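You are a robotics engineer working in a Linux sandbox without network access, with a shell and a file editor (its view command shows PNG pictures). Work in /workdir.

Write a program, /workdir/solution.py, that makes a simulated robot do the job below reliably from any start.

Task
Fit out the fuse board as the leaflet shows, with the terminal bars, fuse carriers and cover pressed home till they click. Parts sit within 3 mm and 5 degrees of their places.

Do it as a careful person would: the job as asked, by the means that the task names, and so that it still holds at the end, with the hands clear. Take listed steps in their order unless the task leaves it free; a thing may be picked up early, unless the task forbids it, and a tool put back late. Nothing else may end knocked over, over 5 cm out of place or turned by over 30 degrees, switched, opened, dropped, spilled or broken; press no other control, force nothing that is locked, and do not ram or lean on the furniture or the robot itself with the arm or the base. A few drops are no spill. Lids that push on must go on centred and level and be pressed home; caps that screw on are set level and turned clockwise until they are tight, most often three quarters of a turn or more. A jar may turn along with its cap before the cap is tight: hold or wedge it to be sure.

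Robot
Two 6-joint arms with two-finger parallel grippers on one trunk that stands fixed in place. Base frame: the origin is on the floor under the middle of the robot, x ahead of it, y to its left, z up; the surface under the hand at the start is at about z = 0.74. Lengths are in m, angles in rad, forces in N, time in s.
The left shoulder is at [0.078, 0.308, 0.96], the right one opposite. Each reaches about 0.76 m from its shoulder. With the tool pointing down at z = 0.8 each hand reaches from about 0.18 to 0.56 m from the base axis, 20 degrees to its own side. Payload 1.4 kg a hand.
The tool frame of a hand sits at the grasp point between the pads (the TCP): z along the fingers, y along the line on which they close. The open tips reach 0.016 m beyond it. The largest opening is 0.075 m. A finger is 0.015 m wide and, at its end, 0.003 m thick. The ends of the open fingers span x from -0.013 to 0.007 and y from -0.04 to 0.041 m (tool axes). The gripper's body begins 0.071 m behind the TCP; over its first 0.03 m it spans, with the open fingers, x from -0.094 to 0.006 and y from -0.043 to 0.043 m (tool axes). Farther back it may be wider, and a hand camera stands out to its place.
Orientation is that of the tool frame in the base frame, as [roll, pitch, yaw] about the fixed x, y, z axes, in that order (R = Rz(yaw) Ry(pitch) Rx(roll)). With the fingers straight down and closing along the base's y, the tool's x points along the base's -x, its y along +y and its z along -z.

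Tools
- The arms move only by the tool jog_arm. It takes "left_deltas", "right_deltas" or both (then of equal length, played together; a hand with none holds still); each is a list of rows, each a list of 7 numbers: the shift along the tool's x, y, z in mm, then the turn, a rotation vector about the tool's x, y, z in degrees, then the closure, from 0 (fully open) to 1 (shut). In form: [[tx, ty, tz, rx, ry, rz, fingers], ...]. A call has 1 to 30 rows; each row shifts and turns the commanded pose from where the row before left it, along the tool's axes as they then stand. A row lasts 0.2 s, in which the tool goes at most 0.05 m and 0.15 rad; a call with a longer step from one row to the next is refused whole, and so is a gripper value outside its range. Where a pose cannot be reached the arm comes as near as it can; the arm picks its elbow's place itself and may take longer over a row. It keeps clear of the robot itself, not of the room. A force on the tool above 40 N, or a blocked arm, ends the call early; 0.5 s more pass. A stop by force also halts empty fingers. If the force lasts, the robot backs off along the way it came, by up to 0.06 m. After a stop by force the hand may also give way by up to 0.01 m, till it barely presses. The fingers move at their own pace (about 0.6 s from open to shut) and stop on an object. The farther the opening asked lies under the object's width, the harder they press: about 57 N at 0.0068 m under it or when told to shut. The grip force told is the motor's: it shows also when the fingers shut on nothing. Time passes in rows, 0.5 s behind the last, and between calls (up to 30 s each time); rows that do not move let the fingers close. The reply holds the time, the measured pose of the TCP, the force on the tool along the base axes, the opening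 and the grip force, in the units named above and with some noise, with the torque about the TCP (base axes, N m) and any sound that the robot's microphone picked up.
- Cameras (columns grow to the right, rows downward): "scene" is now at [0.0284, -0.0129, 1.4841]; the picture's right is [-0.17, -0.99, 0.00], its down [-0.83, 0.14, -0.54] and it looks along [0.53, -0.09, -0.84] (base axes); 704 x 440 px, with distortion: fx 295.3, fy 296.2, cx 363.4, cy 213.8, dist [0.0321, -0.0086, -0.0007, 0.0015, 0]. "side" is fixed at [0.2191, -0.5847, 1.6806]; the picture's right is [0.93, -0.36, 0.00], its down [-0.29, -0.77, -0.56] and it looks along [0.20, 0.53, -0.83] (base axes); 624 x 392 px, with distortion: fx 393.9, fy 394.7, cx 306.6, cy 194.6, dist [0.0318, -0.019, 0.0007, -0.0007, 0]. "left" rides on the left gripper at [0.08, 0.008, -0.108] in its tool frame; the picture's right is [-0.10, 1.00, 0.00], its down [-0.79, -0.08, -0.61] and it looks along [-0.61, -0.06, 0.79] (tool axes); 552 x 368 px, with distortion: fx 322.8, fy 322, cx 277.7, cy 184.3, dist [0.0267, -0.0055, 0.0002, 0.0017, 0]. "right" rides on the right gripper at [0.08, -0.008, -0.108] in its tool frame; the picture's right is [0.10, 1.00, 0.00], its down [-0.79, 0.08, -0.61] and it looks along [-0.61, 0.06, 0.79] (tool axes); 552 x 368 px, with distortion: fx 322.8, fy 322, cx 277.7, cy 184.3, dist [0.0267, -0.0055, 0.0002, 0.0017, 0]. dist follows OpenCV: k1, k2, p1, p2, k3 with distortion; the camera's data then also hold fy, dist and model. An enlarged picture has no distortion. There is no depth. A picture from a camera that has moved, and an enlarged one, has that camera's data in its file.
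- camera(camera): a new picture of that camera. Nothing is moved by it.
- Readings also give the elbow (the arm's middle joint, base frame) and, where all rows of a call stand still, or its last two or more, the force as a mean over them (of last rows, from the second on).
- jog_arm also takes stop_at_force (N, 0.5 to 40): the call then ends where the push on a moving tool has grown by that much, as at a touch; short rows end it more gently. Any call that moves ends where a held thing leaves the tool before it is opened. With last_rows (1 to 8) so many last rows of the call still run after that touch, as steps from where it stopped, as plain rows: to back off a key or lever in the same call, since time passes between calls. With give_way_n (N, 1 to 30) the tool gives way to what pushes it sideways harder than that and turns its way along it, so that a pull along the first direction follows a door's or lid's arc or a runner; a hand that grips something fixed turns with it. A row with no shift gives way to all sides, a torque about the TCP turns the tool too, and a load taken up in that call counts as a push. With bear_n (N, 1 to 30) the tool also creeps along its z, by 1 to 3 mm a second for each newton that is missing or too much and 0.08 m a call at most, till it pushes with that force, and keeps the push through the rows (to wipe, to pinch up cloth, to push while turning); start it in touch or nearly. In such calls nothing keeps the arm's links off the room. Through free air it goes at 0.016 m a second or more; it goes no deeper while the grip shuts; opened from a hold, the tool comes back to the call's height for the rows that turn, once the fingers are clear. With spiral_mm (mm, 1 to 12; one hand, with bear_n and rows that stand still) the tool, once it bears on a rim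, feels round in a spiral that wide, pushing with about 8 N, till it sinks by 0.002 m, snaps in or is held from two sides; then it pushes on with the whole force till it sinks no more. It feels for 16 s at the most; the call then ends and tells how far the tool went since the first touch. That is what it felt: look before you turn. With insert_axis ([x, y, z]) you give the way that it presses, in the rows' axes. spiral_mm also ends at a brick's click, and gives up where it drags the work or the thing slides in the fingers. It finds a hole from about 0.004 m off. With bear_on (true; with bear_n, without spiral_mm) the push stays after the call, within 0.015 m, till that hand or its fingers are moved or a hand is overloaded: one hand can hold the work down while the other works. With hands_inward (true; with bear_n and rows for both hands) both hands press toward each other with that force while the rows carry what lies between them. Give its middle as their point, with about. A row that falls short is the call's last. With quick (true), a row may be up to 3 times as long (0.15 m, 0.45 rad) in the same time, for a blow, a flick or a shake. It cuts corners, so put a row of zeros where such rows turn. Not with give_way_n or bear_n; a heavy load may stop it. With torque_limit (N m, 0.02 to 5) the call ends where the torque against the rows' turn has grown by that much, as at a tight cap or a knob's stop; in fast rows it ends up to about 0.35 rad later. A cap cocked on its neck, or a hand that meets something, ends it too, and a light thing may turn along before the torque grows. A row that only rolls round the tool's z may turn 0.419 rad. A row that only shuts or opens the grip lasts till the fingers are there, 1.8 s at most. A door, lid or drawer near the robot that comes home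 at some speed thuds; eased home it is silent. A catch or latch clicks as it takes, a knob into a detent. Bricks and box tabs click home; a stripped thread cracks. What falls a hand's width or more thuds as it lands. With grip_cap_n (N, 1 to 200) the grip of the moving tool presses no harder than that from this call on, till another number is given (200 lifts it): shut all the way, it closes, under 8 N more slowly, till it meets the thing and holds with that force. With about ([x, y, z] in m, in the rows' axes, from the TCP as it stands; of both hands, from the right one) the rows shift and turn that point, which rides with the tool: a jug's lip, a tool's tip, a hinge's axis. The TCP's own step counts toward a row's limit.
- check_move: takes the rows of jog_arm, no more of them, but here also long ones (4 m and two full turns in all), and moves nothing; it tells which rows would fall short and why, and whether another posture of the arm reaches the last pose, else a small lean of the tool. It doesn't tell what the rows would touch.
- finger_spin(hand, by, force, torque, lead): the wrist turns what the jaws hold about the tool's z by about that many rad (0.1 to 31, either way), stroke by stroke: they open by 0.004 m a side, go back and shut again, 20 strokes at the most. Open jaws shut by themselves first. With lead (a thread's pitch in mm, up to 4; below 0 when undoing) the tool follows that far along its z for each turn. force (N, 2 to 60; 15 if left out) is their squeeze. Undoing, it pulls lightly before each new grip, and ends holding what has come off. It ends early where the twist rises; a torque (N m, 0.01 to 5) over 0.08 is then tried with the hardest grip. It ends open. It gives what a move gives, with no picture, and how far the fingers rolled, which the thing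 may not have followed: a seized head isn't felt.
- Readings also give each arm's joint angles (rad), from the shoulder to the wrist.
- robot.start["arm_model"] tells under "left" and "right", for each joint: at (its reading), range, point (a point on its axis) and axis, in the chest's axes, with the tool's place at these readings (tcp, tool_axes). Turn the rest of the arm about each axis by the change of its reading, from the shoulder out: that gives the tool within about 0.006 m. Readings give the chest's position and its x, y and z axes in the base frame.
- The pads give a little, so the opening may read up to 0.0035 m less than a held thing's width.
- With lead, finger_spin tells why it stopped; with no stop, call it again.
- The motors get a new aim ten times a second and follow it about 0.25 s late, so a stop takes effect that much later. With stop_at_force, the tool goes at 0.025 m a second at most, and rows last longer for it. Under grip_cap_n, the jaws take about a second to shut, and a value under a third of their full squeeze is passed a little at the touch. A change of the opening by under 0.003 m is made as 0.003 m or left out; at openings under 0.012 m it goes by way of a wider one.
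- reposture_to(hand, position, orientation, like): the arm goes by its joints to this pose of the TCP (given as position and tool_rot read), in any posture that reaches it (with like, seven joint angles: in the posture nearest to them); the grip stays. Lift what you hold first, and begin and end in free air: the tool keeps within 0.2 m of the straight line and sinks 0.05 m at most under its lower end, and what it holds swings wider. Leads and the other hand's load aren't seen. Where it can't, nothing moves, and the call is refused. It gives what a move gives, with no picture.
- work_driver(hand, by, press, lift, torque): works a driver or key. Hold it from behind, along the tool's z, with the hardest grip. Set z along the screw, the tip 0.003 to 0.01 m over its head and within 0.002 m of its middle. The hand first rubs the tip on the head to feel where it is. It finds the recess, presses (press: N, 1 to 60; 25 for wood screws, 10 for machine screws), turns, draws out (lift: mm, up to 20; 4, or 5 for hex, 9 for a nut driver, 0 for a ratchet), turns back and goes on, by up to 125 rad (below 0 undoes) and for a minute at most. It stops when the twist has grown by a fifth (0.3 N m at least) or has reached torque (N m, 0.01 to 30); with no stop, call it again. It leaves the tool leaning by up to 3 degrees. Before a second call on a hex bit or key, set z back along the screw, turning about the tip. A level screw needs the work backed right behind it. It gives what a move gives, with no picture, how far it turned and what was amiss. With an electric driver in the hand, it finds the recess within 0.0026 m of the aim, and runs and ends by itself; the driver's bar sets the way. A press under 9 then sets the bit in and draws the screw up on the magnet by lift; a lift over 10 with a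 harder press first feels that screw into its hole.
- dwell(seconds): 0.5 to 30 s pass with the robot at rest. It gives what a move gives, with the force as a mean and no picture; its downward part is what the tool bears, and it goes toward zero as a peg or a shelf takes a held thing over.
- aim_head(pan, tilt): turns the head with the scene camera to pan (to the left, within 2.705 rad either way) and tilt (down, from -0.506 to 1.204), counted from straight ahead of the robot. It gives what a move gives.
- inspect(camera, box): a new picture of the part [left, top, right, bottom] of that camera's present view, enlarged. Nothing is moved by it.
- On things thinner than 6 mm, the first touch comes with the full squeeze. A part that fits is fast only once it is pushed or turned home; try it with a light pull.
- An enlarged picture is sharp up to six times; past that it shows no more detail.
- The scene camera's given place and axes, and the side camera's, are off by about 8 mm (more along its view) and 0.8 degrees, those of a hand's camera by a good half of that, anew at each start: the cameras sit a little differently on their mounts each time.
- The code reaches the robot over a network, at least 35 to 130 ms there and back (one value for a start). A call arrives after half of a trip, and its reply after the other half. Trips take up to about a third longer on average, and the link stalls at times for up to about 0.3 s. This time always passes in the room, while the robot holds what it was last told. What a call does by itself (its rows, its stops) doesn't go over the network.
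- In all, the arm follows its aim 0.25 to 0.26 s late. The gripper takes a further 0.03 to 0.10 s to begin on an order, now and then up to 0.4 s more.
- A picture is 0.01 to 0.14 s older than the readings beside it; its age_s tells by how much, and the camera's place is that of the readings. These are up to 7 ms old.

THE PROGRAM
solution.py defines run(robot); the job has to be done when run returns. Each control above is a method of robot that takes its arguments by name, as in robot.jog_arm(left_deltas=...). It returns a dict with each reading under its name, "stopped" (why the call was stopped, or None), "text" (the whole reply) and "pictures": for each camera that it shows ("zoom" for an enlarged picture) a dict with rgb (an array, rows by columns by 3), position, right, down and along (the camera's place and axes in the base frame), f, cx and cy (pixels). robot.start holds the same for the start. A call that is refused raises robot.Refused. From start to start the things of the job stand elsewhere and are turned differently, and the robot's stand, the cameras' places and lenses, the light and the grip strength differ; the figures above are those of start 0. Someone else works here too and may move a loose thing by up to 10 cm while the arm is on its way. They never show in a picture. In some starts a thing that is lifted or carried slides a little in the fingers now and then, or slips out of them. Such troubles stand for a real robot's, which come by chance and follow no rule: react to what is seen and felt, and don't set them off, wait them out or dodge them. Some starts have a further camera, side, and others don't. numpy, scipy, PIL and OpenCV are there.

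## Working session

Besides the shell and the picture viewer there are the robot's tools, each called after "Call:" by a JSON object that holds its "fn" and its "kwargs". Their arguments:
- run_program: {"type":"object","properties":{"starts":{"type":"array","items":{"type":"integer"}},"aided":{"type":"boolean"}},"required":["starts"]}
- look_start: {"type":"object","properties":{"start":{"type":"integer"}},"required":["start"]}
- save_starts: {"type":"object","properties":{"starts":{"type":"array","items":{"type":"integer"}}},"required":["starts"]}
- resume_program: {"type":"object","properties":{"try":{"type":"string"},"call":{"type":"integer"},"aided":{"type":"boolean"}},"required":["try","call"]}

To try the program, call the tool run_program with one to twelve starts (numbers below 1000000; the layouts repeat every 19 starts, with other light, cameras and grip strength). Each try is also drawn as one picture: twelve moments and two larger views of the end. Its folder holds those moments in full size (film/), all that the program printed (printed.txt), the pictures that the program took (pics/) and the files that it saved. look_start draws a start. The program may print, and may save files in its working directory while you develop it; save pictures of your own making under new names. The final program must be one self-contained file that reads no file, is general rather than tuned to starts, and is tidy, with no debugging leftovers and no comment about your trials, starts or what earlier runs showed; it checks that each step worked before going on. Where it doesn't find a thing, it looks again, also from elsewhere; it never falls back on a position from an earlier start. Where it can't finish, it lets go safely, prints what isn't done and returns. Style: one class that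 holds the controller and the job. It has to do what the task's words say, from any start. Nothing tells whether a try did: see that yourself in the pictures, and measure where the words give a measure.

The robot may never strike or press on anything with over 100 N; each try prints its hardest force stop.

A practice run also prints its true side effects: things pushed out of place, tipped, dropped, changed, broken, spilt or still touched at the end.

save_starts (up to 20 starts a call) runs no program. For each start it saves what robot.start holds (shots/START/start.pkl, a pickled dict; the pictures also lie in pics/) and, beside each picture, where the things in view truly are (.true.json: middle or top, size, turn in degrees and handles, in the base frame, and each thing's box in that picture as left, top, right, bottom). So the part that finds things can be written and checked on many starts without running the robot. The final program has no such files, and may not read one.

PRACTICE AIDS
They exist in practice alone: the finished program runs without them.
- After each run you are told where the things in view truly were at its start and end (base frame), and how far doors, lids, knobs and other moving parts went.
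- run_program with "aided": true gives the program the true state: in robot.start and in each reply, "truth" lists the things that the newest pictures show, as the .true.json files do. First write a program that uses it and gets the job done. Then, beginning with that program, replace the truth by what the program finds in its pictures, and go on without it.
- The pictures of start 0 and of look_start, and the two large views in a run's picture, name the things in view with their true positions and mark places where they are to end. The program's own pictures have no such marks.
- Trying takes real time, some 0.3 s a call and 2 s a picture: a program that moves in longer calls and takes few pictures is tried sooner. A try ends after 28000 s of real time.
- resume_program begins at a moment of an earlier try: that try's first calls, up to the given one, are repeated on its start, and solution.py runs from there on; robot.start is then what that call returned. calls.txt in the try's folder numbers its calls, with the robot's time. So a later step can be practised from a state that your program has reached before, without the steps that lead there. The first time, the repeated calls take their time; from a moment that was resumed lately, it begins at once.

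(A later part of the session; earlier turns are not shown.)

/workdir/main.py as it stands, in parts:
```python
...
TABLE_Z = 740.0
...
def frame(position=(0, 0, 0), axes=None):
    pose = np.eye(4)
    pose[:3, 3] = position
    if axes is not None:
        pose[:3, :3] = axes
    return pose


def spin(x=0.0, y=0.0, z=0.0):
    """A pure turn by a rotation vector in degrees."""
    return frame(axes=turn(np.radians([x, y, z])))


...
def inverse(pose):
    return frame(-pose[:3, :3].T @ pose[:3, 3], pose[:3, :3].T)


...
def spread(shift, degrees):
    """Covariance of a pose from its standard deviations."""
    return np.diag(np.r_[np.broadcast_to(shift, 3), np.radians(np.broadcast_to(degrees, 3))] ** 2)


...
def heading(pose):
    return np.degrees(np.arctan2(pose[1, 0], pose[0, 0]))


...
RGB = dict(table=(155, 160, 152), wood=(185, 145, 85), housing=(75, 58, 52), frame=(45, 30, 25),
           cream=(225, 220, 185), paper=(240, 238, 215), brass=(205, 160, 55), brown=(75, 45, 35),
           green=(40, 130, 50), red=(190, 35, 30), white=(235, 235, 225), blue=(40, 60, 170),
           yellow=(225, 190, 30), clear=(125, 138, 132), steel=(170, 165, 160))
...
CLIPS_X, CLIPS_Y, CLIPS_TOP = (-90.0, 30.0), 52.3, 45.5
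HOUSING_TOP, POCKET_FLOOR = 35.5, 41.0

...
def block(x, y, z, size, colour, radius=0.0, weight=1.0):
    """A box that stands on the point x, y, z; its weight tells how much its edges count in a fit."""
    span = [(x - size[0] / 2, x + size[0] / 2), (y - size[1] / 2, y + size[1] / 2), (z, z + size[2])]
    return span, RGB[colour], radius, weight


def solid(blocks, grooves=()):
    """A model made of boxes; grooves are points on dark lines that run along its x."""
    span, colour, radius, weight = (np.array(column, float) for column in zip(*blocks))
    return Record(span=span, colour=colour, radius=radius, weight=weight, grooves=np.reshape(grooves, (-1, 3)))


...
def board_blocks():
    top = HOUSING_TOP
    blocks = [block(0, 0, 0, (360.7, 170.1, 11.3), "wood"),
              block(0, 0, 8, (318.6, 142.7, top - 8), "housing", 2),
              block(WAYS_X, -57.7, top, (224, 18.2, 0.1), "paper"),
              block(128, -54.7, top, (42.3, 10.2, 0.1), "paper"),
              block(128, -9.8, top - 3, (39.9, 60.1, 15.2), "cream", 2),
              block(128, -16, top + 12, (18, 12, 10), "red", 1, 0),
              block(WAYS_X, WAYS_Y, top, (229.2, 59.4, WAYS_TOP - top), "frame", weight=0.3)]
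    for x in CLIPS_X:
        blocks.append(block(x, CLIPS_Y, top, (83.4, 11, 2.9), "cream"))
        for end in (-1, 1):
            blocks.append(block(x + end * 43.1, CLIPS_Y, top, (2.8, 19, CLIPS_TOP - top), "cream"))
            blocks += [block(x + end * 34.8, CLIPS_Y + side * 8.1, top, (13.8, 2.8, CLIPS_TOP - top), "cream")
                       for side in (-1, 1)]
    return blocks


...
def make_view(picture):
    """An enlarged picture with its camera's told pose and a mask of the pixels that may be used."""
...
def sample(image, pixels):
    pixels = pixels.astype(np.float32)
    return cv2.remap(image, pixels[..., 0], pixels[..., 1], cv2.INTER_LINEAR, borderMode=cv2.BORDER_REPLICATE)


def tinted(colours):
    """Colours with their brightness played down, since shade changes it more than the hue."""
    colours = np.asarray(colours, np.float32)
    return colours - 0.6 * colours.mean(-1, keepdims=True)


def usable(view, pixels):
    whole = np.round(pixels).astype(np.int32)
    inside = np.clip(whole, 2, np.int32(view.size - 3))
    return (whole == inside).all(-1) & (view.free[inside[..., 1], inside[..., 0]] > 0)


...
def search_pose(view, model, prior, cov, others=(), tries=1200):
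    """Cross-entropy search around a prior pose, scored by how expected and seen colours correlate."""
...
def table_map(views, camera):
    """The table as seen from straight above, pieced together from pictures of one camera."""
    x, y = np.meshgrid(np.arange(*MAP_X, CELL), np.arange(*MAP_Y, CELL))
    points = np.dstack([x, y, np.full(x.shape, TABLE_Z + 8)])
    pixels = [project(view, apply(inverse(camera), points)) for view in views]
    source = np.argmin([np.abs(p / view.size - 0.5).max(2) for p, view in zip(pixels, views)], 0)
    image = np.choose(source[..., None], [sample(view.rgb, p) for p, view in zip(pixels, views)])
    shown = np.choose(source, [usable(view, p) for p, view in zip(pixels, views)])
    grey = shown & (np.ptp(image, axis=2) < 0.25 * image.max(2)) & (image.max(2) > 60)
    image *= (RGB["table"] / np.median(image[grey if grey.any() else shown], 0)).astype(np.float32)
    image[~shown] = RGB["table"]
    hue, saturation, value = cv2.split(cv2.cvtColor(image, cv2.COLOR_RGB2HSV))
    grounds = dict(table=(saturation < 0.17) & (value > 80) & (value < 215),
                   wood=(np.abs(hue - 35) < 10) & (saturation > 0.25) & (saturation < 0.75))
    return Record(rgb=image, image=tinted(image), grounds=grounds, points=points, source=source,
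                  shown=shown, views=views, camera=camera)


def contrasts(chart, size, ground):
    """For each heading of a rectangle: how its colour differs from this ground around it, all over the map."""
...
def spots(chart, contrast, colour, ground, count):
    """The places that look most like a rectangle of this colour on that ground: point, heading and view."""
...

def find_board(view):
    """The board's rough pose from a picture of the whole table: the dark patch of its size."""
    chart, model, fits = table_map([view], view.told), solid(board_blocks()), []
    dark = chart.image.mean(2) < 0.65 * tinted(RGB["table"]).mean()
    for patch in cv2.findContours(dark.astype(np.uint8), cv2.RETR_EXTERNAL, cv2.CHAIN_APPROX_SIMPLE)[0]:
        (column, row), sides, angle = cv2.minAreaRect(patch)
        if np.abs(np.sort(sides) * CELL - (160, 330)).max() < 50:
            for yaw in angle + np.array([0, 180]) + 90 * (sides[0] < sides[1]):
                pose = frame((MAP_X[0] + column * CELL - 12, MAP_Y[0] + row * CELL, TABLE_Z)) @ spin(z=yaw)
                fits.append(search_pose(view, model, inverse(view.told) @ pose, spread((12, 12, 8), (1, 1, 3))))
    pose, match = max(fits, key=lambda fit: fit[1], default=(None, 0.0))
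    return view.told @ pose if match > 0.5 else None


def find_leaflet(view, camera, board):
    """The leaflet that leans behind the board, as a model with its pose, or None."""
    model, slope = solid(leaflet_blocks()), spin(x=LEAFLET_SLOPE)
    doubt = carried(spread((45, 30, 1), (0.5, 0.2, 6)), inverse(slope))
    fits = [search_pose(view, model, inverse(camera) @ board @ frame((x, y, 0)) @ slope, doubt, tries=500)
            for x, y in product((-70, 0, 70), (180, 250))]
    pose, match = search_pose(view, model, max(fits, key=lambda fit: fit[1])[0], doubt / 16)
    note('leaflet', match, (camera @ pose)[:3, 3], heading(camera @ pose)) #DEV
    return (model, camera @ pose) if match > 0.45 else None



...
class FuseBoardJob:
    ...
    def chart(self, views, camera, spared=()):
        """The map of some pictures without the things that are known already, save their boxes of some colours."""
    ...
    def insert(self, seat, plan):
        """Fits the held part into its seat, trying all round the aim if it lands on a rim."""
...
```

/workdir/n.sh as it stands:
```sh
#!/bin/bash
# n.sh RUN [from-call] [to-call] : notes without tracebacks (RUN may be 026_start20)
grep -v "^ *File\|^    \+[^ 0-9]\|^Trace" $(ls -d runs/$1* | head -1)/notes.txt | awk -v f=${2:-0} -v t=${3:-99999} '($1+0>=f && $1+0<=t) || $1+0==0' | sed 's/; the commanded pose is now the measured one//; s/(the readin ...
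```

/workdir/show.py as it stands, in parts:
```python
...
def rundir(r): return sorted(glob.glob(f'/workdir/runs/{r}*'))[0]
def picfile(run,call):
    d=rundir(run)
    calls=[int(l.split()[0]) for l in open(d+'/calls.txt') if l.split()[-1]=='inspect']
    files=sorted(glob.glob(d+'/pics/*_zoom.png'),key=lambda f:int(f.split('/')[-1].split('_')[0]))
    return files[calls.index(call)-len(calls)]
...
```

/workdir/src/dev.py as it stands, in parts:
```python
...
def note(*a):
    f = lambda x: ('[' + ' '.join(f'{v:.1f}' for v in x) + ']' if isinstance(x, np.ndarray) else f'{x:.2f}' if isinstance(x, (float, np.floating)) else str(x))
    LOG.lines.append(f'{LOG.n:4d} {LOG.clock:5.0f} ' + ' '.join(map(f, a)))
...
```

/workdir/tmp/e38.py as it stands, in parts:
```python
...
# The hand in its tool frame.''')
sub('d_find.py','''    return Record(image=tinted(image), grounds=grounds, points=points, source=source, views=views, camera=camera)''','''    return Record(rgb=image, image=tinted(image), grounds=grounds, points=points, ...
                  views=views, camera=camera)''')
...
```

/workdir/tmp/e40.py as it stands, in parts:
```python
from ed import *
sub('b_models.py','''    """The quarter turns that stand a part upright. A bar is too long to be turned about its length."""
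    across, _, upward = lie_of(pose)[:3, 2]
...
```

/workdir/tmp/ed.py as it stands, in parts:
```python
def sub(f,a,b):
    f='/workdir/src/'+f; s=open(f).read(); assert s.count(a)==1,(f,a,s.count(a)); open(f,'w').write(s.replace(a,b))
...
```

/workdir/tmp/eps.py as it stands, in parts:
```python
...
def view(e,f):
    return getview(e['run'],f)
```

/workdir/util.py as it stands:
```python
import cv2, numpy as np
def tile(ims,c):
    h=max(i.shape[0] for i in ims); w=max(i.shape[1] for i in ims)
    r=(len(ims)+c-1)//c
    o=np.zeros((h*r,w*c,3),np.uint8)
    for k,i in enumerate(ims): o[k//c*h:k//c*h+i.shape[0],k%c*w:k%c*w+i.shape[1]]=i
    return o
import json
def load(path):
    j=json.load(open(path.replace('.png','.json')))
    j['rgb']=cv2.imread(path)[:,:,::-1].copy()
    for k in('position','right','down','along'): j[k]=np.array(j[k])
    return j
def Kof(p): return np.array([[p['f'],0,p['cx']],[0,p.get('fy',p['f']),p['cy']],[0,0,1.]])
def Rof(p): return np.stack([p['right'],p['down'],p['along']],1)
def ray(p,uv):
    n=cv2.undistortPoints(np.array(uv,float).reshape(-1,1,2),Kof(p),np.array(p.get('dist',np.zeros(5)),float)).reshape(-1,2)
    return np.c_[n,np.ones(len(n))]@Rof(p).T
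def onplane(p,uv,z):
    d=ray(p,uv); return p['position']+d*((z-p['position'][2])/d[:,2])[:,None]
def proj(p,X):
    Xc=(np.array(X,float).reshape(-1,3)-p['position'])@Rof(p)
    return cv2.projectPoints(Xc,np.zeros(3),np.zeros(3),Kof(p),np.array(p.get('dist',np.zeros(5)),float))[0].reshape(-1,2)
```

```bash
cd /workdir; ./n.sh 044_start104; ./n.sh 044_start105; grep -h leaflet runs/04[2-4]*/notes.txt runs/033*/notes.txt | cut -c1-100; echo; ./n.sh 044_start103 560 | grep -v "settle\|bear\|board\|held\|off " | cut -c1-200 | head -120
```

```text
   7     5 eye [9.2 4.6 -8.6 0.0 0.0 -0.1] 0.23
  15    13 eye [-1.8 2.3 2.1 -0.1 -0.0 0.1] 0.02
  24    22 cpu 0.85 MB 136.14
   7     5 eye [-2.0 2.6 -0.7 0.0 -0.0 -0.1] 0.02
  15    12 eye [-6.5 2.8 2.9 -0.0 -0.0 0.1] 0.07
  24    20 cpu 0.89 MB 136.38
  19    19 leaflet 0.68 [719.9 -60.8 740.4] -92.24
  23    19 leaflet 0.61 [764.8 43.2 740.0] -89.94
  19    16 leaflet 0.64 [720.5 -95.1 740.0] -97.67
  19    16 leaflet 0.70 [732.7 -61.6 740.3] -103.72
  19    17 leaflet 0.69 [746.7 -1.1 740.2] -92.40
  19    17 leaflet 0.66 [749.3 -89.5 740.0] -97.56
  19    16 leaflet 0.64 [779.4 -89.9 740.2] -89.10
  19    18 leaflet 0.65 [732.1 154.1 739.9] -97.47
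  19    16 leaflet 0.66 [765.5 -2.7 739.8] -85.84
  19    17 leaflet 0.66 [718.7 -105.0 740.1] -94.11
  19    15 leaflet 0.67 [723.5 -63.5 740.3] -94.30
  19    17 leaflet 0.70 [768.8 -3.0 740.2] -92.97
  19    15 leaflet 0.66 [763.2 12.4 740.0] -85.30
  19    15 leaflet 0.65 [716.8 -81.9 740.4] -92.58
  19    17 leaflet 0.69 [710.2 -73.0 739.9] -84.65
  19    16 leaflet 0.68 [712.0 -114.0 739.9] -96.13

 561  1128 loose 0.82 1.00 [-3.9 -1.8 -3.1 0.0 -0.1 0.7]
 563  1130 loose 0.76 1.00 [0.5 -0.7 -0.5 -0.1 0.0 -0.2]
 565  1135 gripped [0.3 0.3 0.5] 19.10
 579  1166 TEXT heard: snap
 580  1168 eased [4.0 -1.0 -1.5]
 583  1173 seated 0.87 0.82 [0.1 0.1 -0.5 0.3 -0.1 -0.2]
 584  1175 checkpoint
 584  1175 == yellow carrier of way 6 right 25 0 0 34.00 19.28 tilt 0.00
 587  1179 loose 0.86 0.95 [-1.5 -0.4 -3.1 -0.0 -0.0 -0.3]
 589  1182 loose 0.84 0.91 [-1.0 -0.5 0.3 -0.2 -0.0 0.0]
 593  1190 gripped [0.8 0.6 2.0] 19.10
 630  1267 TEXT heard: snap
 631  1269 eased [0.4 0.3 -1.6]
 634  1273 seated 0.87 0.88 [-0.4 0.5 -0.8 0.6 0.4 0.1]
 635  1275 checkpoint
 635  1275 == move [454.9 -214.1 779.6] [-1.0 0.0 -0.2] right (1, 180, 225) 60.00 18.92 to [360.0 -120.0 758.0] [0.0 0.0 1.0] [0.8 0.1 -0.5] [0.0 0.7 -0.7]
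 639  1284 loose 0.63 0.36 [-4.0 4.3 6.5 -0.5 -1.0 0.8]
 639  1284 MISHAP the white carrier is not where it was
 645  1293 stock 2 [('carrier', 'white')]
 646  1293 examined carrier white [532.9 -204.4 760.0] 0.30 False | -0.64 t161 | -0.58 t19 | -0.49 t72 | -0.35 t108
 647  1293 examined carrier white [478.3 -220.2 760.0] 0.26 True | -0.40 t180 | -0.02 t0 | 0.31 t90 | 0.34 t90
 647  1293   fallen 0.30 False [519.4 -205.8 780.4] [-0.9 -0.1 -0.3] -173.54
 647  1293   fallen 0.26 True [473.0 -207.9 775.5] [-1.0 0.0 0.0] -175.63
 647  1293 survey 3
 648  1302 checkpoint
 648  1302 == move [528.9 -204.7 783.4] [-0.9 -0.1 -0.3] right (1, 180, 280) 60.00 50.74 to [365.0 -128.7 750.0] [-1.0 0.0 0.0] [0.1 0.1 -1.0] [-0.1 0.2 -1.0]
 651  1311 loose 0.35 0.27 [6.7 2.1 -1.4 -0.3 -0.7 -0.9]
 651  1311 MISHAP the white carrier is not where it was
 657  1320 stock 2 [('carrier', 'white')]
 658  1320 examined carrier white [462.4 -216.8 760.0] 0.29 False | -0.63 t47 | -0.64 t133 | -0.59 t137 | 0.17 t43
 658  1320   fallen 0.29 False [447.7 -213.2 780.7] [0.7 0.0 0.7] -177.69
 658  1320 survey 3
 659  1328 checkpoint
 659  1328 == move [440.9 -213.7 773.5] [0.7 0.0 0.7] right (1, 180, 145) 60.00 19.79 to [360.0 -120.0 758.0] [0.0 0.0 1.0] [-0.1 -0.0 -1.0] [0.3 -0.5 -0.8]
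 662  1341 loose 0.33 0.36 [1.0 10.7 -3.6 -0.9 0.0 3.2]
 662  1341 MISHAP the white carrier is not where it was
 668  1349 stock 2 [('carrier', 'white')]
 669  1349 examined carrier white [515.7 -210.3 760.0] 0.28 False | -0.60 t140 | -0.55 t40 | -0.27 t130 | 1.51 t50
 669  1349   fallen 0.28 False [504.6 -212.2 772.7] [-0.8 0.0 0.6] -177.76
 669  1349 survey 3
 670  1356 checkpoint
 670  1356 == white carrier of way 7 right 20 0 0 28.00 56.17 tilt 0.00
 673  1365 loose 0.36 0.31 [1.7 -0.0 -6.7 0.1 0.4 0.1]
 673  1365 MISHAP the white carrier is not where it was
 679  1374 stock 2 [('carrier', 'white')]
 680  1374 examined carrier white [462.6 -216.9 760.0] 0.29 False | -0.63 t165 | -0.60 t15 | -0.51 t76 | -0.25 t104
 680  1374   fallen 0.29 False [442.4 -210.8 779.9] [-1.0 -0.1 -0.2] -173.77
 680  1374 survey 3
 681  1381 checkpoint
 681  1381 == move [452.1 -209.7 782.3] [-1.0 -0.1 -0.2] right (1, 180, 225) 60.00 74.48 to [360.0 -120.0 758.0] [0.0 0.0 1.0] [0.8 0.2 -0.5] [0.0 0.7 -0.7]
 684  1389 loose 0.59 0.38 [-3.3 4.2 6.2 3.0 -0.6 3.6]
 684  1389 MISHAP the white carrier is not where it was
 690  1397 stock 2 [('carrier', 'white')]
 691  1397 examined carrier white [515.6 -209.2 760.0] 0.28 False | -0.61 t139 | -0.54 t41 | -0.21 t131 | 1.54 t49
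 692  1397 examined carrier white [477.9 -216.7 760.0] 0.27 False | -0.51 t170 | 0.11 t9 | 0.03 t81 | -0.41 t100
 692  1397   fallen 0.28 False [504.5 -212.3 772.8] [-0.8 0.0 0.7] -177.25
 692  1397   fallen 0.27 False [472.8 -208.5 776.2] [-0.2 -0.0 1.0] 2.39
 692  1397 survey 3
 693  1405 checkpoint
 693  1405 == white carrier of way 7 right 20 0 0 28.00 70.61 tilt 0.00
 696  1412 loose 0.19 0.27 [1.5 1.6 -1.0 0.3 -0.8 0.2]
 696  1412 MISHAP the white carrier is not where it was
 702  1420 stock 2 [('carrier', 'white')]
 703  1420 examined carrier white [462.8 -216.3 760.0] 0.29 False | -0.63 t134 | -0.63 t47 | -0.61 t137 | -0.19 t43
 703  1420   fallen 0.29 False [447.9 -215.1 780.7] [-0.7 -0.0 0.7] 2.26
 703  1420 survey 3
 704  1426 checkpoint
 704  1426 == move [441.1 -215.7 773.5] [-0.7 -0.0 0.7] right (1, 0, 135) 60.00 52.34 to [360.0 -120.0 758.0] [0.0 0.0 1.0] [0.0 -0.0 -1.0] [0.7 0.0 -0.7]
 707  1438 loose 0.46 0.28 [0.6 -0.0 1.2 -0.6 0.2 0.2]
 707  1438 MISHAP the white carrier is not where it was
 712  1450 cpu 225.39 MB 338.74
```

```bash
cd /workdir; ./n.sh 044_start103 440 530 | grep -v "settle\|bear\|board\|held 0\|off " | cut -c1-200; python3 show.py 044_start103 643,646,647,658,669,639 3 x 0.8
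```

```text
 441   874 loose 0.63 0.80 [-1.2 0.5 -1.5 -0.0 -0.1 -0.1]
 444   881 gripped [-0.2 0.8 0.6] 19.10
 456   909 eased [1.7 -0.6 -2.5]
 461   916 seated 0.76 0.69 [-0.4 0.0 2.6 -2.7 -0.0 0.1]
 462   918 checkpoint
 462   918 == push red carrier of way 2 left True 26.00 [0.1 -30.0 0.4] 20.05
 468   936 seated 0.88 0.66 [-0.1 0.6 3.7 1.0 0.1 -0.3]
 474   949 down [1.1 0.3 2.5]
 479   957 TEXT heard: snap
 483   963 seated 0.87 0.69 [0.1 0.0 0.6 -0.5 -0.1 0.1]
 484   965 checkpoint
 484   965 == white carrier of way 3 right 40 0 0 34.00 38.03 tilt 0.00
 489   980 loose 0.79 1.00 [-0.7 -2.0 -2.9 0.4 -0.0 0.5]
 491   982 loose 0.74 0.89 [-0.3 0.1 0.6 0.0 0.1 -0.1]
 493   987 gripped [0.5 0.8 2.6] 19.10
 494   990 TEXT stopped in row 8 (right hand): the held thing left the tool
 495   990 MISHAP the right arm was stopped: stopped in row 8 (right hand): the held thing left the tool
 501   999 stock 6 [('carrier', 'white')]
 502   999 examined carrier white [464.3 -215.6 760.0] 0.30 False | -0.60 t77 | -0.22 t103 | -0.63 t13 | -0.59 t167
 502   999   fallen 0.30 False [445.2 -214.8 777.5] [-1.0 0.0 -0.2] -175.91
 502   999 survey 7
 503  1009 checkpoint
 503  1009 == white carrier of way 3 right 40 0 0 34.00 28.03 tilt 0.00
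 506  1016 loose 0.83 1.00 [-0.4 -2.1 -1.7 0.4 -0.0 0.2]
 508  1019 loose 0.76 1.00 [-0.6 -0.1 0.3 0.3 0.0 -0.1]
 511  1026 gripped [0.6 -0.2 1.6] 19.10
 526  1059 TEXT heard: snap
 527  1061 eased [1.2 0.7 -0.6]
 530  1067 seated 0.82 0.94 [-0.4 0.7 0.6 2.7 -0.0 -0.5]
```

View /workdir/tmp/a.png

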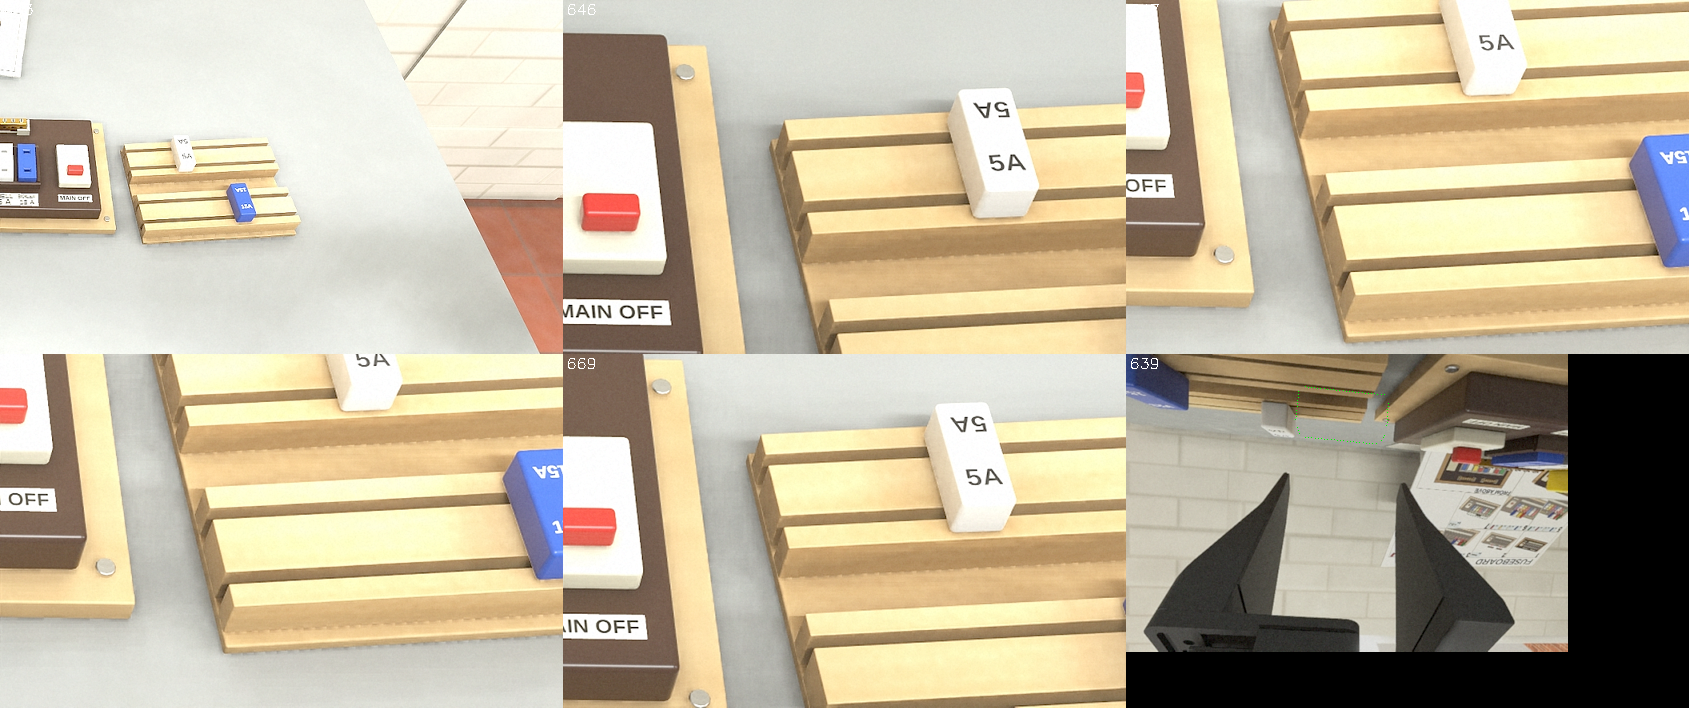

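```bash
cd /workdir; tail -9 runs/044_start104/calls.txt; cat > tmp/t_board.py <<'E'
import sys; sys.path.insert(0,'/workdir')
import main; from main import *
from show import *
ims=[]
for run,call in (('044_start104',18),('044_start105',18),('044_start103',18)):
    calls=[int(l.split()[0]) for l in open(rundir(run)+'/calls.txt') if l.split()[-1]=='inspect']
    call=[c for c in calls if c>16][0]
    p=load(picfile(run,call)); v=make_view(p); chart=table_map([v],v.told)
    dark = chart.image.mean(2) < 0.65 * tinted(RGB["table"]).mean()
    for patch in cv2.findContours(dark.astype(np.uint8), cv2.RETR_EXTERNAL, cv2.CHAIN_APPROX_SIMPLE)[0]:
        r=cv2.minAreaRect(patch)
        if max(r[1])>50: print(run,np.round(r[0]),np.array(r[1])*2)
    f=lambda x:np.ascontiguousarray(np.clip(x,0,255).astype(np.uint8).transpose(1,0,2)[::-1,::-1])
    ims+=[cv2.resize(p['rgb'][...,::-1],(570,310)),f(chart.rgb[...,::-1]),f(np.dstack([dark*255]*3))]
cv2.imwrite('tmp/a.png',tile(ims,3))
E
python3 tmp/t_board.py
```

```text
16 15.7 s jog_arm
17 16.9 s aim_head
18 17.0 s inspect
19 18.3 s aim_head
20 18.4 s inspect
21 19.8 s aim_head
22 20.0 s inspect
23 20.9 s jog_arm
24 21.7 s jog_arm
044_start104 [286. 317.] [139.82397461  67.98390961]
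044_start104 [158. 288.] [223.3659668 388.6072998]
044_start104 [273. 207.] [150.47576904  91.02494049]
044_start104 [110. 117.] [216.23681641 168.28515625]
044_start105 [293. 344.] [134.8822937   65.66523743]
044_start105 [283. 237.] [141.6038208   91.49838257]
044_start105 [131. 227.] [610.97979736 261.53448486]
044_start103 [287. 417.] [150.6557312   63.78827286]
044_start103 [267. 311.] [153.72953796  89.32141113]
044_start103 [ 98. 306.] [ 14. 300.]
044_start103 [147. 292.] [332.36566162 163.01135254]
044_start103 [121. 147.] [202.78408813 135.32014465]
044_start103 [161. 115.] [ 55.8302536  103.77037048]
044_start103 [120. 111.] [ 55.95862579 103.30823517]
```

View /workdir/tmp/a.png

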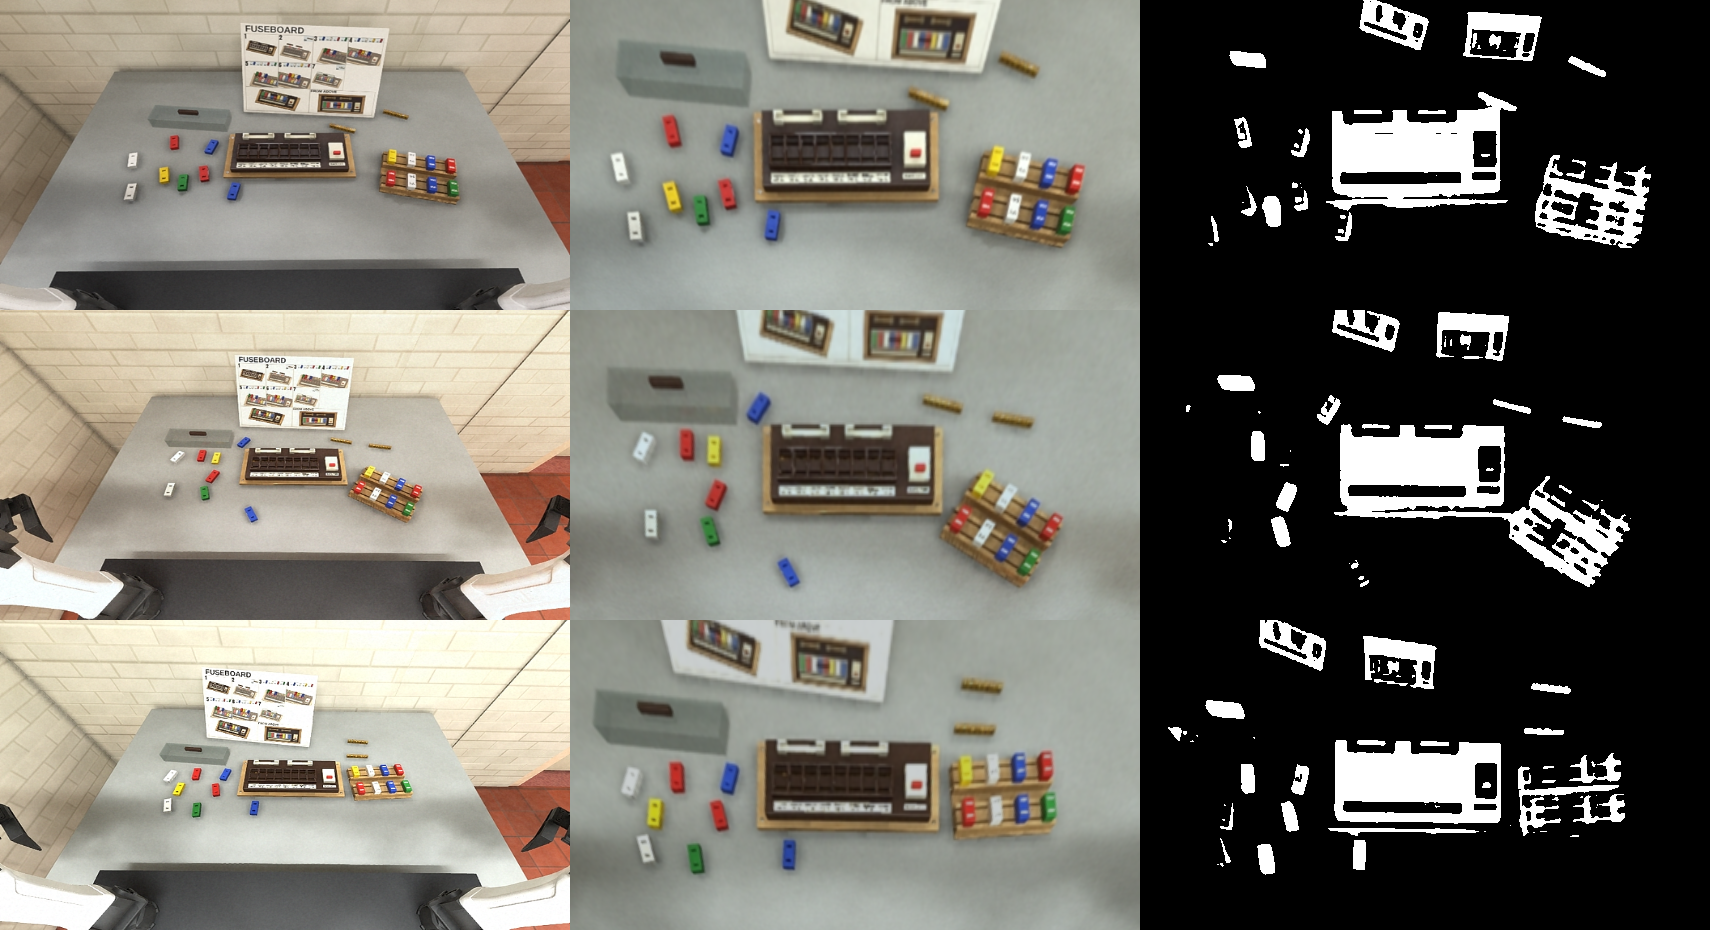

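```bash
cd /workdir/tmp; cat > e1.py <<'E'
from ed import *
block('d_find.py','def find_board','def find_leaflet','''def find_board(view):
    """The board's rough pose from a picture of the whole table: the dark patch of its size."""
    chart, model, fits = table_map([view], view.told), solid(board_blocks()), []
    for (x, y, _), yaw, _ in spots(chart, contrasts(chart, BOARD_SIZE, "table"), "housing", "table", 2):
        for flip in (0, 180):
            pose = frame((x - 8, y, TABLE_Z)) @ spin(z=yaw + flip)
            fits.append(search_pose(view, model, inverse(view.told) @ pose, spread((12, 12, 8), (1, 1, 5))))
    pose, match = max(fits, key=lambda fit: fit[1], default=(None, 0.0))
    note('rough board', match) #DEV
    return view.told @ pose if match > 0.5 else None


''')
sub('b_models.py','block(0, 0, 0, (360.7, 170.1, 11.3), "wood")','block(0, 0, 0, BOARD_SIZE, "wood")')
sub('b_models.py','HOUSING_TOP, POCKET_FLOOR = 35.5, 41.0','BOARD_SIZE, HOUSING_TOP, POCKET_FLOOR = (360.7, 170.1, 11.3), 35.5, 41.0')
sub('d_find.py','contrasts(chart, BOARD_SIZE, "table")','contrasts(chart, BOARD_SIZE[:2], "table")')
sub('d_find.py','''    image = np.choose(source[..., None], [sample(view.rgb, p) for p, view in zip(pixels, views)])
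    shown = np.choose(source, [usable(view, p) for p, view in zip(pixels, views)])
''','''    layers, masks = zip(*((sample(view.rgb, p) + 1, usable(view, p)) for p, view in zip(pixels, views)))
    for n in range(1, len(views)):
        layers[n][:] *= np.median((layers[n - 1] / layers[n])[masks[n - 1] & masks[n]], 0)
    image, shown = np.choose(source[..., None], layers), np.choose(source, masks)
''')
sub('d_find.py','''    """The table as seen from straight above, pieced together from pictures of one camera."""''','''    """The table as seen from straight above, pieced together from overlapping pictures of one camera."""''')
E
python3 e1.py; cd ..; python3 build.py; cat > tmp/t_board.py <<'E'
import sys,os,time; sys.path.insert(0,'/workdir')
import main; from main import *
from show import *
N=[]; main.note=lambda *a:N.append(a)
o=[]; t0=time.time()
runs=[os.path.basename(d) for d in sorted(glob.glob('/workdir/runs/0*')) if int(os.path.basename(d)[:3]) in (26,27,28,29,31,33,36,42,44)]
for run in runs[int(sys.argv[1])::2]:
    C=[l.split() for l in open(rundir(run)+'/calls.txt')]
    k=[int(c[0]) for c in C if c[-1]=='aim_head']
    for call in k:
        v=make_view(load(picfile(run,call+1))); b=find_board(v)
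        o.append(f'{run[9:]}:'+('NONE' if b is None else f'{N[-1][1]:.2f},{b[0,3]-540:.0f},{b[1,3]:.0f},{heading(b)+90:.0f}'))
print(*o,time.time()-t0)
E
export OMP_NUM_THREADS=1; (python3 tmp/t_board.py 0 > tmp/p1.txt 2>&1 & python3 tmp/t_board.py 1 > tmp/p2.txt 2>&1; wait); cat tmp/p1.txt tmp/p2.txt
```

```text
20:NONE 22:0.85,9,2,-0 24:NONE 26:0.84,2,8,0 38:NONE 40:0.81,-10,14,-1 42:NONE 44:NONE 46:NONE 48:NONE 50:NONE 52:NONE 54:NONE 54:NONE 56:NONE 58:NONE 58:NONE 64:NONE 69:NONE 75:NONE 77:NONE 77:NONE 77:NONE 80:NONE 84:NONE 86:NONE 88:0.84,-20,-2,0 90:NONE 92:NONE 94:NONE 96:NONE 96:NONE 96:NONE 98:NONE 101:0.82,-2,-3,-1 103:0.86,-16,13,-1 105:NONE 105:NONE 105:NONE 99:NONE 121.94161415100098
23:NONE 27:NONE 39:NONE 41:0.85,10,12,0 43:0.85,14,11,0 45:NONE 47:NONE 49:NONE 51:0.82,-19,3,0 53:NONE 55:NONE 57:NONE 61:NONE 66:NONE 73:NONE 76:NONE 78:NONE 83:NONE 85:NONE 87:0.84,1,4,0 89:0.87,-11,21,-0 91:NONE 91:NONE 93:NONE 95:NONE 97:0.89,-5,5,-0 100:NONE 102:0.87,12,-8,-0 104:NONE 104:NONE 104:NONE 106:NONE 97.48833084106445
```

```bash
cd /workdir; ./n.sh 044_start99 | grep -n "cover\|stock\|survey\|red carrier of way 2" | cut -c1-200 | head -40; ./n.sh 044_start99 425 560 | grep -v "settle\|board\|held 0\|off " | cut -c1-200 | head -90
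```

```text
10:  38    66 stock 19 []
11:  38    66 survey 19
425: 490   992 == red carrier of way 2 right 48 0 0 34.00 46.54 tilt 0.00
448: 516  1049 == push red carrier of way 2 left True 26.00 [0.1 -30.0 0.2] 20.06
460: 532  1087 MISHAP the red carrier of way 2 does not click
461: 538  1098 stock 7 []
462: 538  1098 survey 7
464: 539  1106 == push red carrier of way 2 left True 26.00 [0.0 -20.0 0.2] 20.04
476: 552  1134 MISHAP the red carrier of way 2 does not click
477: 558  1144 stock 7 []
478: 558  1144 survey 7
480: 559  1152 == push red carrier of way 2 left False 9 [-11.8 -43.9 -28.4] 20.23
496: 577  1187 MISHAP the red carrier of way 2 does not click
497: 583  1197 stock 7 []
498: 583  1197 survey 7
500: 584  1206 == push red carrier of way 2 right True 26.00 [0.1 -45.0 0.2] 15.11
667: 760  1554 MISHAP the brown cover cannot be got at
668: 766  1563 stock 1 []
669: 766  1563 survey 1
671: 767  1566 MISHAP the brown cover cannot be got at
672: 771  1568 stock 1 []
673: 771  1568 survey 1
675: 772  1572 MISHAP the brown cover cannot be got at
676: 776  1574 stock 1 []
677: 776  1574 survey 1
679: 777  1577 MISHAP the brown cover cannot be got at
680: 780  1577 stock 1 []
681: 780  1577 survey 1
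683: 781  1581 MISHAP the brown cover cannot be got at
684: 784  1581 stock 1 []
685: 784  1581 survey 1
687: 785  1585 MISHAP the brown cover cannot be got at
688: 788  1585 stock 1 []
689: 788  1585 survey 1
691: 789  1588 MISHAP the brown cover cannot be got at
 427   863 bear 4 [0.0 0.0] [-4.9 4.2 4.7] [1.5 1.2 -0.2] [-0.3 -0.1 0.1] False
 428   864 eased [2.1 0.3 -1.0]
 432   870 seated 0.78 0.87 [-0.4 1.0 0.0 1.6 0.1 -0.2]
 433   872 checkpoint
 433   872 == green carrier of way 1 right 52 0 0 34.00 34.19 tilt 0.00
 439   886 loose 0.78 0.73 [0.8 0.5 -4.5 0.2 -0.1 0.5]
 441   889 loose 0.78 0.77 [-0.4 -0.2 -0.8 -0.0 0.0 0.6]
 443   895 gripped [0.3 0.1 0.5] 19.20
 457   926 bear 4 [0.0 0.0] [0.4 1.1 5.7] [3.3 -0.1 11.2] [0.4 -0.8 0.3] False
 458   929 bear 11 [0.0 0.0] [-2.6 -3.4 10.9] [1.7 -0.2 5.9] [0.5 -0.3 0.0] False
 459   931 TEXT stopped in row 6 (right hand): the arm was blocked
 460   932 bear 15 [0.0 0.0] [-2.2 -3.7 0.5] [3.0 0.6 4.0] [0.6 -1.5 0.5] False
 461   933 eased [3.0 0.4 3.3]
 464   937 seated 0.86 0.74 [-0.6 -0.1 -2.3 -3.7 -0.1 -0.5]
 465   939 checkpoint
 465   939 == push green carrier of way 1 left True 36.00 [0.0 -25.0 0.2] 20.46
 471   958 seated 0.92 0.92 [-0.4 -0.6 3.8 -2.0 -0.0 -0.1]
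 477   971 down [0.4 -0.4 0.2]
 479   974 bear 4 [0.0 0.0] [0.6 0.3 4.7] [0.2 0.1 1.4] [-0.3 -0.0 0.1] False
 480   976 bear 10 [0.0 0.0] [-1.2 0.5 9.6] [-0.5 0.9 3.2] [-0.5 0.3 0.2] False
 481   978 bear 14 [0.0 0.0] [-0.8 0.7 15.7] [-1.0 1.8 4.7] [-0.5 0.2 0.2] False
 482   979 bear 18 [0.0 0.0] [-0.7 0.1 18.7] [-1.6 1.5 5.7] [-0.6 0.4 0.3] False
 483   980 TEXT heard: snap
 483   980 bear 21 [0.0 0.0] [0.0 1.0 21.1] [-2.4 1.7 3.3] [-0.7 0.7 0.4] True
 489   989 seated 0.92 0.88 [0.4 0.3 2.0 2.9 1.3 -0.3]
 490   992 checkpoint
 490   992 == red carrier of way 2 right 48 0 0 34.00 46.54 tilt 0.00
 495  1005 loose 0.72 0.50 [0.0 -2.2 -0.4 0.0 0.0 2.3]
 497  1008 loose 0.63 0.74 [-0.4 0.9 -2.4 -0.1 0.0 0.4]
 499  1013 gripped [-0.2 0.1 0.5] 19.20
 508  1037 bear 4 [0.0 0.0] [-3.6 -2.6 7.5] [1.6 -0.4 10.3] [0.0 -0.7 0.2] False
 509  1039 bear 11 [0.0 0.0] [-2.5 -2.2 12.9] [0.2 -0.1 5.9] [0.2 -0.2 -0.3] False
 510  1041 TEXT stopped in row 6 (right hand): the arm was blocked
 511  1042 bear 15 [0.0 0.0] [0.7 0.7 0.4] [2.4 -0.3 4.2] [0.5 -1.1 0.2] False
 512  1043 eased [2.4 -0.4 3.9]
 515  1048 seated 0.79 0.68 [-0.3 -0.1 1.0 0.6 -0.5 -0.1]
 516  1049 checkpoint
 516  1049 == push red carrier of way 2 left True 26.00 [0.1 -30.0 0.2] 20.06
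 522  1068 seated 0.88 0.78 [-0.2 0.3 3.4 0.2 -0.9 -0.2]
 528  1081 down [3.7 1.0 12.0]
 532  1087 seated 0.85 0.27 [0.2 0.3 3.4 -0.5 1.6 -0.1]
 532  1087 seated 0.85 0.64 [2.2 0.6 3.1 -0.8 7.5 0.3]
 532  1087 MISHAP the red carrier of way 2 does not click
 538  1098 stock 7 []
 538  1098 survey 7
 539  1106 checkpoint
 539  1106 == push red carrier of way 2 left True 26.00 [0.0 -20.0 0.2] 20.04
 542  1115 seated 0.78 0.23 [-0.1 0.4 2.5 -2.1 1.6 -0.3]
 542  1115 seated 0.85 0.89 [2.4 0.8 2.1 -1.4 8.0 -0.0]
 548  1129 down [2.7 3.4 5.3]
 552  1134 seated 0.88 1.00 [1.1 0.2 3.1 -1.9 5.3 0.1]
 552  1134 MISHAP the red carrier of way 2 does not click
 558  1144 stock 7 []
 558  1144 survey 7
 559  1152 checkpoint
 559  1152 == push red carrier of way 2 left False 9 [-11.8 -43.9 -28.4] 20.23
```

```bash
cd /workdir; cat > tmp/t2.py <<'E'
import sys,os,time; sys.path.insert(0,'/workdir')
import main; from main import *
from show import *
main.note=print
for run in ('044_start104','044_start105','044_start99','044_start103'):
    call=[int(c[0]) for c in (l.split() for l in open(rundir(run)+'/calls.txt')) if c[-1]=='aim_head'][0]
    v=make_view(load(picfile(run,call+1))); chart=table_map([v],v.told)
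    c=contrasts(chart,BOARD_SIZE[:2],'table'); d=tinted(RGB['housing'])-tinted(RGB['table']); print({k:round(float((l@d).max()/np.linalg.norm(d)),2) for k,l in c.items()})
    print([(p,y) for p,y,_ in spots(chart,c,'housing','table',2)]); find_board(v)
E
python3 tmp/t2.py; ./n.sh 044_start99 559 600 | grep -v "settle\|board\|held 0\|off " | cut -c1-200; ./n.sh 044_start99 740 761 | tail -8
```

```text
{0: 0.43, 12: 0.39, 24: 0.27, 36: 0.26, 48: 0.3, 60: 0.38, 72: 0.4, 84: 0.41, 96: 0.4, 108: 0.32, 120: 0.33, 132: 0.3, 144: 0.29, 156: 0.29, 168: 0.33}
[(array([ 800., -148.,  748.]), 0), (array([ 840., -156.,  748.]), 0)]
rough board 0.2258706
{0: 0.5, 12: 0.43, 24: 0.32, 36: 0.32, 48: 0.35, 60: 0.42, 72: 0.48, 84: 0.53, 96: 0.54, 108: 0.46, 120: 0.38, 132: 0.35, 144: 0.31, 156: 0.34, 168: 0.46}
[(array([374., 528., 748.]), 96), (array([852.,   6., 748.]), 84)]
rough board 0.24359873
{0: 0.5, 12: 0.41, 24: 0.37, 36: 0.41, 48: 0.42, 60: 0.44, 72: 0.5, 84: 0.59, 96: 0.6, 108: 0.49, 120: 0.39, 132: 0.39, 144: 0.41, 156: 0.36, 168: 0.37}
[(array([364., 566., 748.]), 96), (array([368., 538., 748.]), 96)]
rough board 0.1872745
{0: 0.49, 12: 0.46, 24: 0.37, 36: 0.29, 48: 0.35, 60: 0.42, 72: 0.48, 84: 0.5, 96: 0.51, 108: 0.46, 120: 0.35, 132: 0.35, 144: 0.31, 156: 0.36, 168: 0.46}
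[(array([ 346., -550.,  748.]), 96), (array([520.,  20., 748.]), 96)]
rough board 0.8642349
 559  1152 checkpoint
 559  1152 == push red carrier of way 2 left False 9 [-11.8 -43.9 -28.4] 20.23
 562  1160 seated 0.82 0.86 [0.3 2.0 2.6 0.2 4.9 0.6]
 568  1173 down [2.8 3.6 5.3]
 569  1175 bear 4 [0.0 0.0] [1.7 -1.2 5.7] [2.5 6.0 6.1] [-0.8 -0.2 -0.2] False
 570  1177 bear 10 [0.0 0.0] [-0.5 -0.1 10.3] [1.0 6.2 7.1] [-1.1 -0.4 0.2] False
 571  1178 bear 14 [0.0 0.0] [-1.7 1.2 13.8] [5.5 5.2 7.6] [-0.8 -1.0 -0.6] False
 572  1180 bear 18 [0.0 0.0] [0.0 1.0 16.2] [7.3 5.0 6.7] [-1.0 -1.4 -1.2] False
 573  1181 bear 21 [0.0 0.0] [0.7 0.3 19.0] [7.9 7.8 5.6] [-1.0 -1.8 -1.5] False
 577  1187 seated 0.84 0.83 [-0.4 0.8 0.9 -3.3 -2.5 0.7]
 577  1187 MISHAP the red carrier of way 2 does not click
 583  1197 stock 7 []
 583  1197 survey 7
 584  1206 checkpoint
 584  1206 == push red carrier of way 2 right True 26.00 [0.1 -45.0 0.2] 15.11
 588  1217 seated 0.85 0.79 [-0.6 -0.2 1.0 -0.6 -0.9 -0.3]
 591  1225 down [0.1 -0.7 1.2]
 593  1228 bear 4 [0.0 0.0] [-1.5 -0.5 4.7] [-1.2 0.1 1.4] [0.0 0.2 -0.3] False
 594  1230 bear 10 [0.0 0.0] [-1.3 -0.4 10.7] [-2.3 -0.2 2.1] [-0.1 0.4 -0.4] False
 595  1232 TEXT heard: snap
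 595  1232 bear 14 [0.0 0.0] [-5.4 -5.7 14.1] [-3.3 -1.0 1.7] [0.5 0.4 -0.8] True
 754  1544 bear 15 [0.0 0.0] [1.4 1.9 15.7] [0.9 0.2 5.8] [0.1 -0.2 0.1] False
 755  1545 TEXT heard: snap
 755  1545 bear 19 [0.0 0.0] [-3.7 -2.2 18.0] [-0.1 0.3 2.7] [0.3 0.1 0.0] True
 756  1547 eased [2.4 1.3 -2.3]
 759  1552 board 0.86 0.65 [1.1 1.7 0.4 -0.1 0.0 -0.2] [0.1 0.2 0.1 0.1 0.1 0.1]
 759  1552 seated 0.78 0.91 [-0.4 0.1 -0.7 0.3 -0.2 -0.0]
 760  1554 checkpoint
 760  1554 MISHAP the brown cover cannot be got at
```

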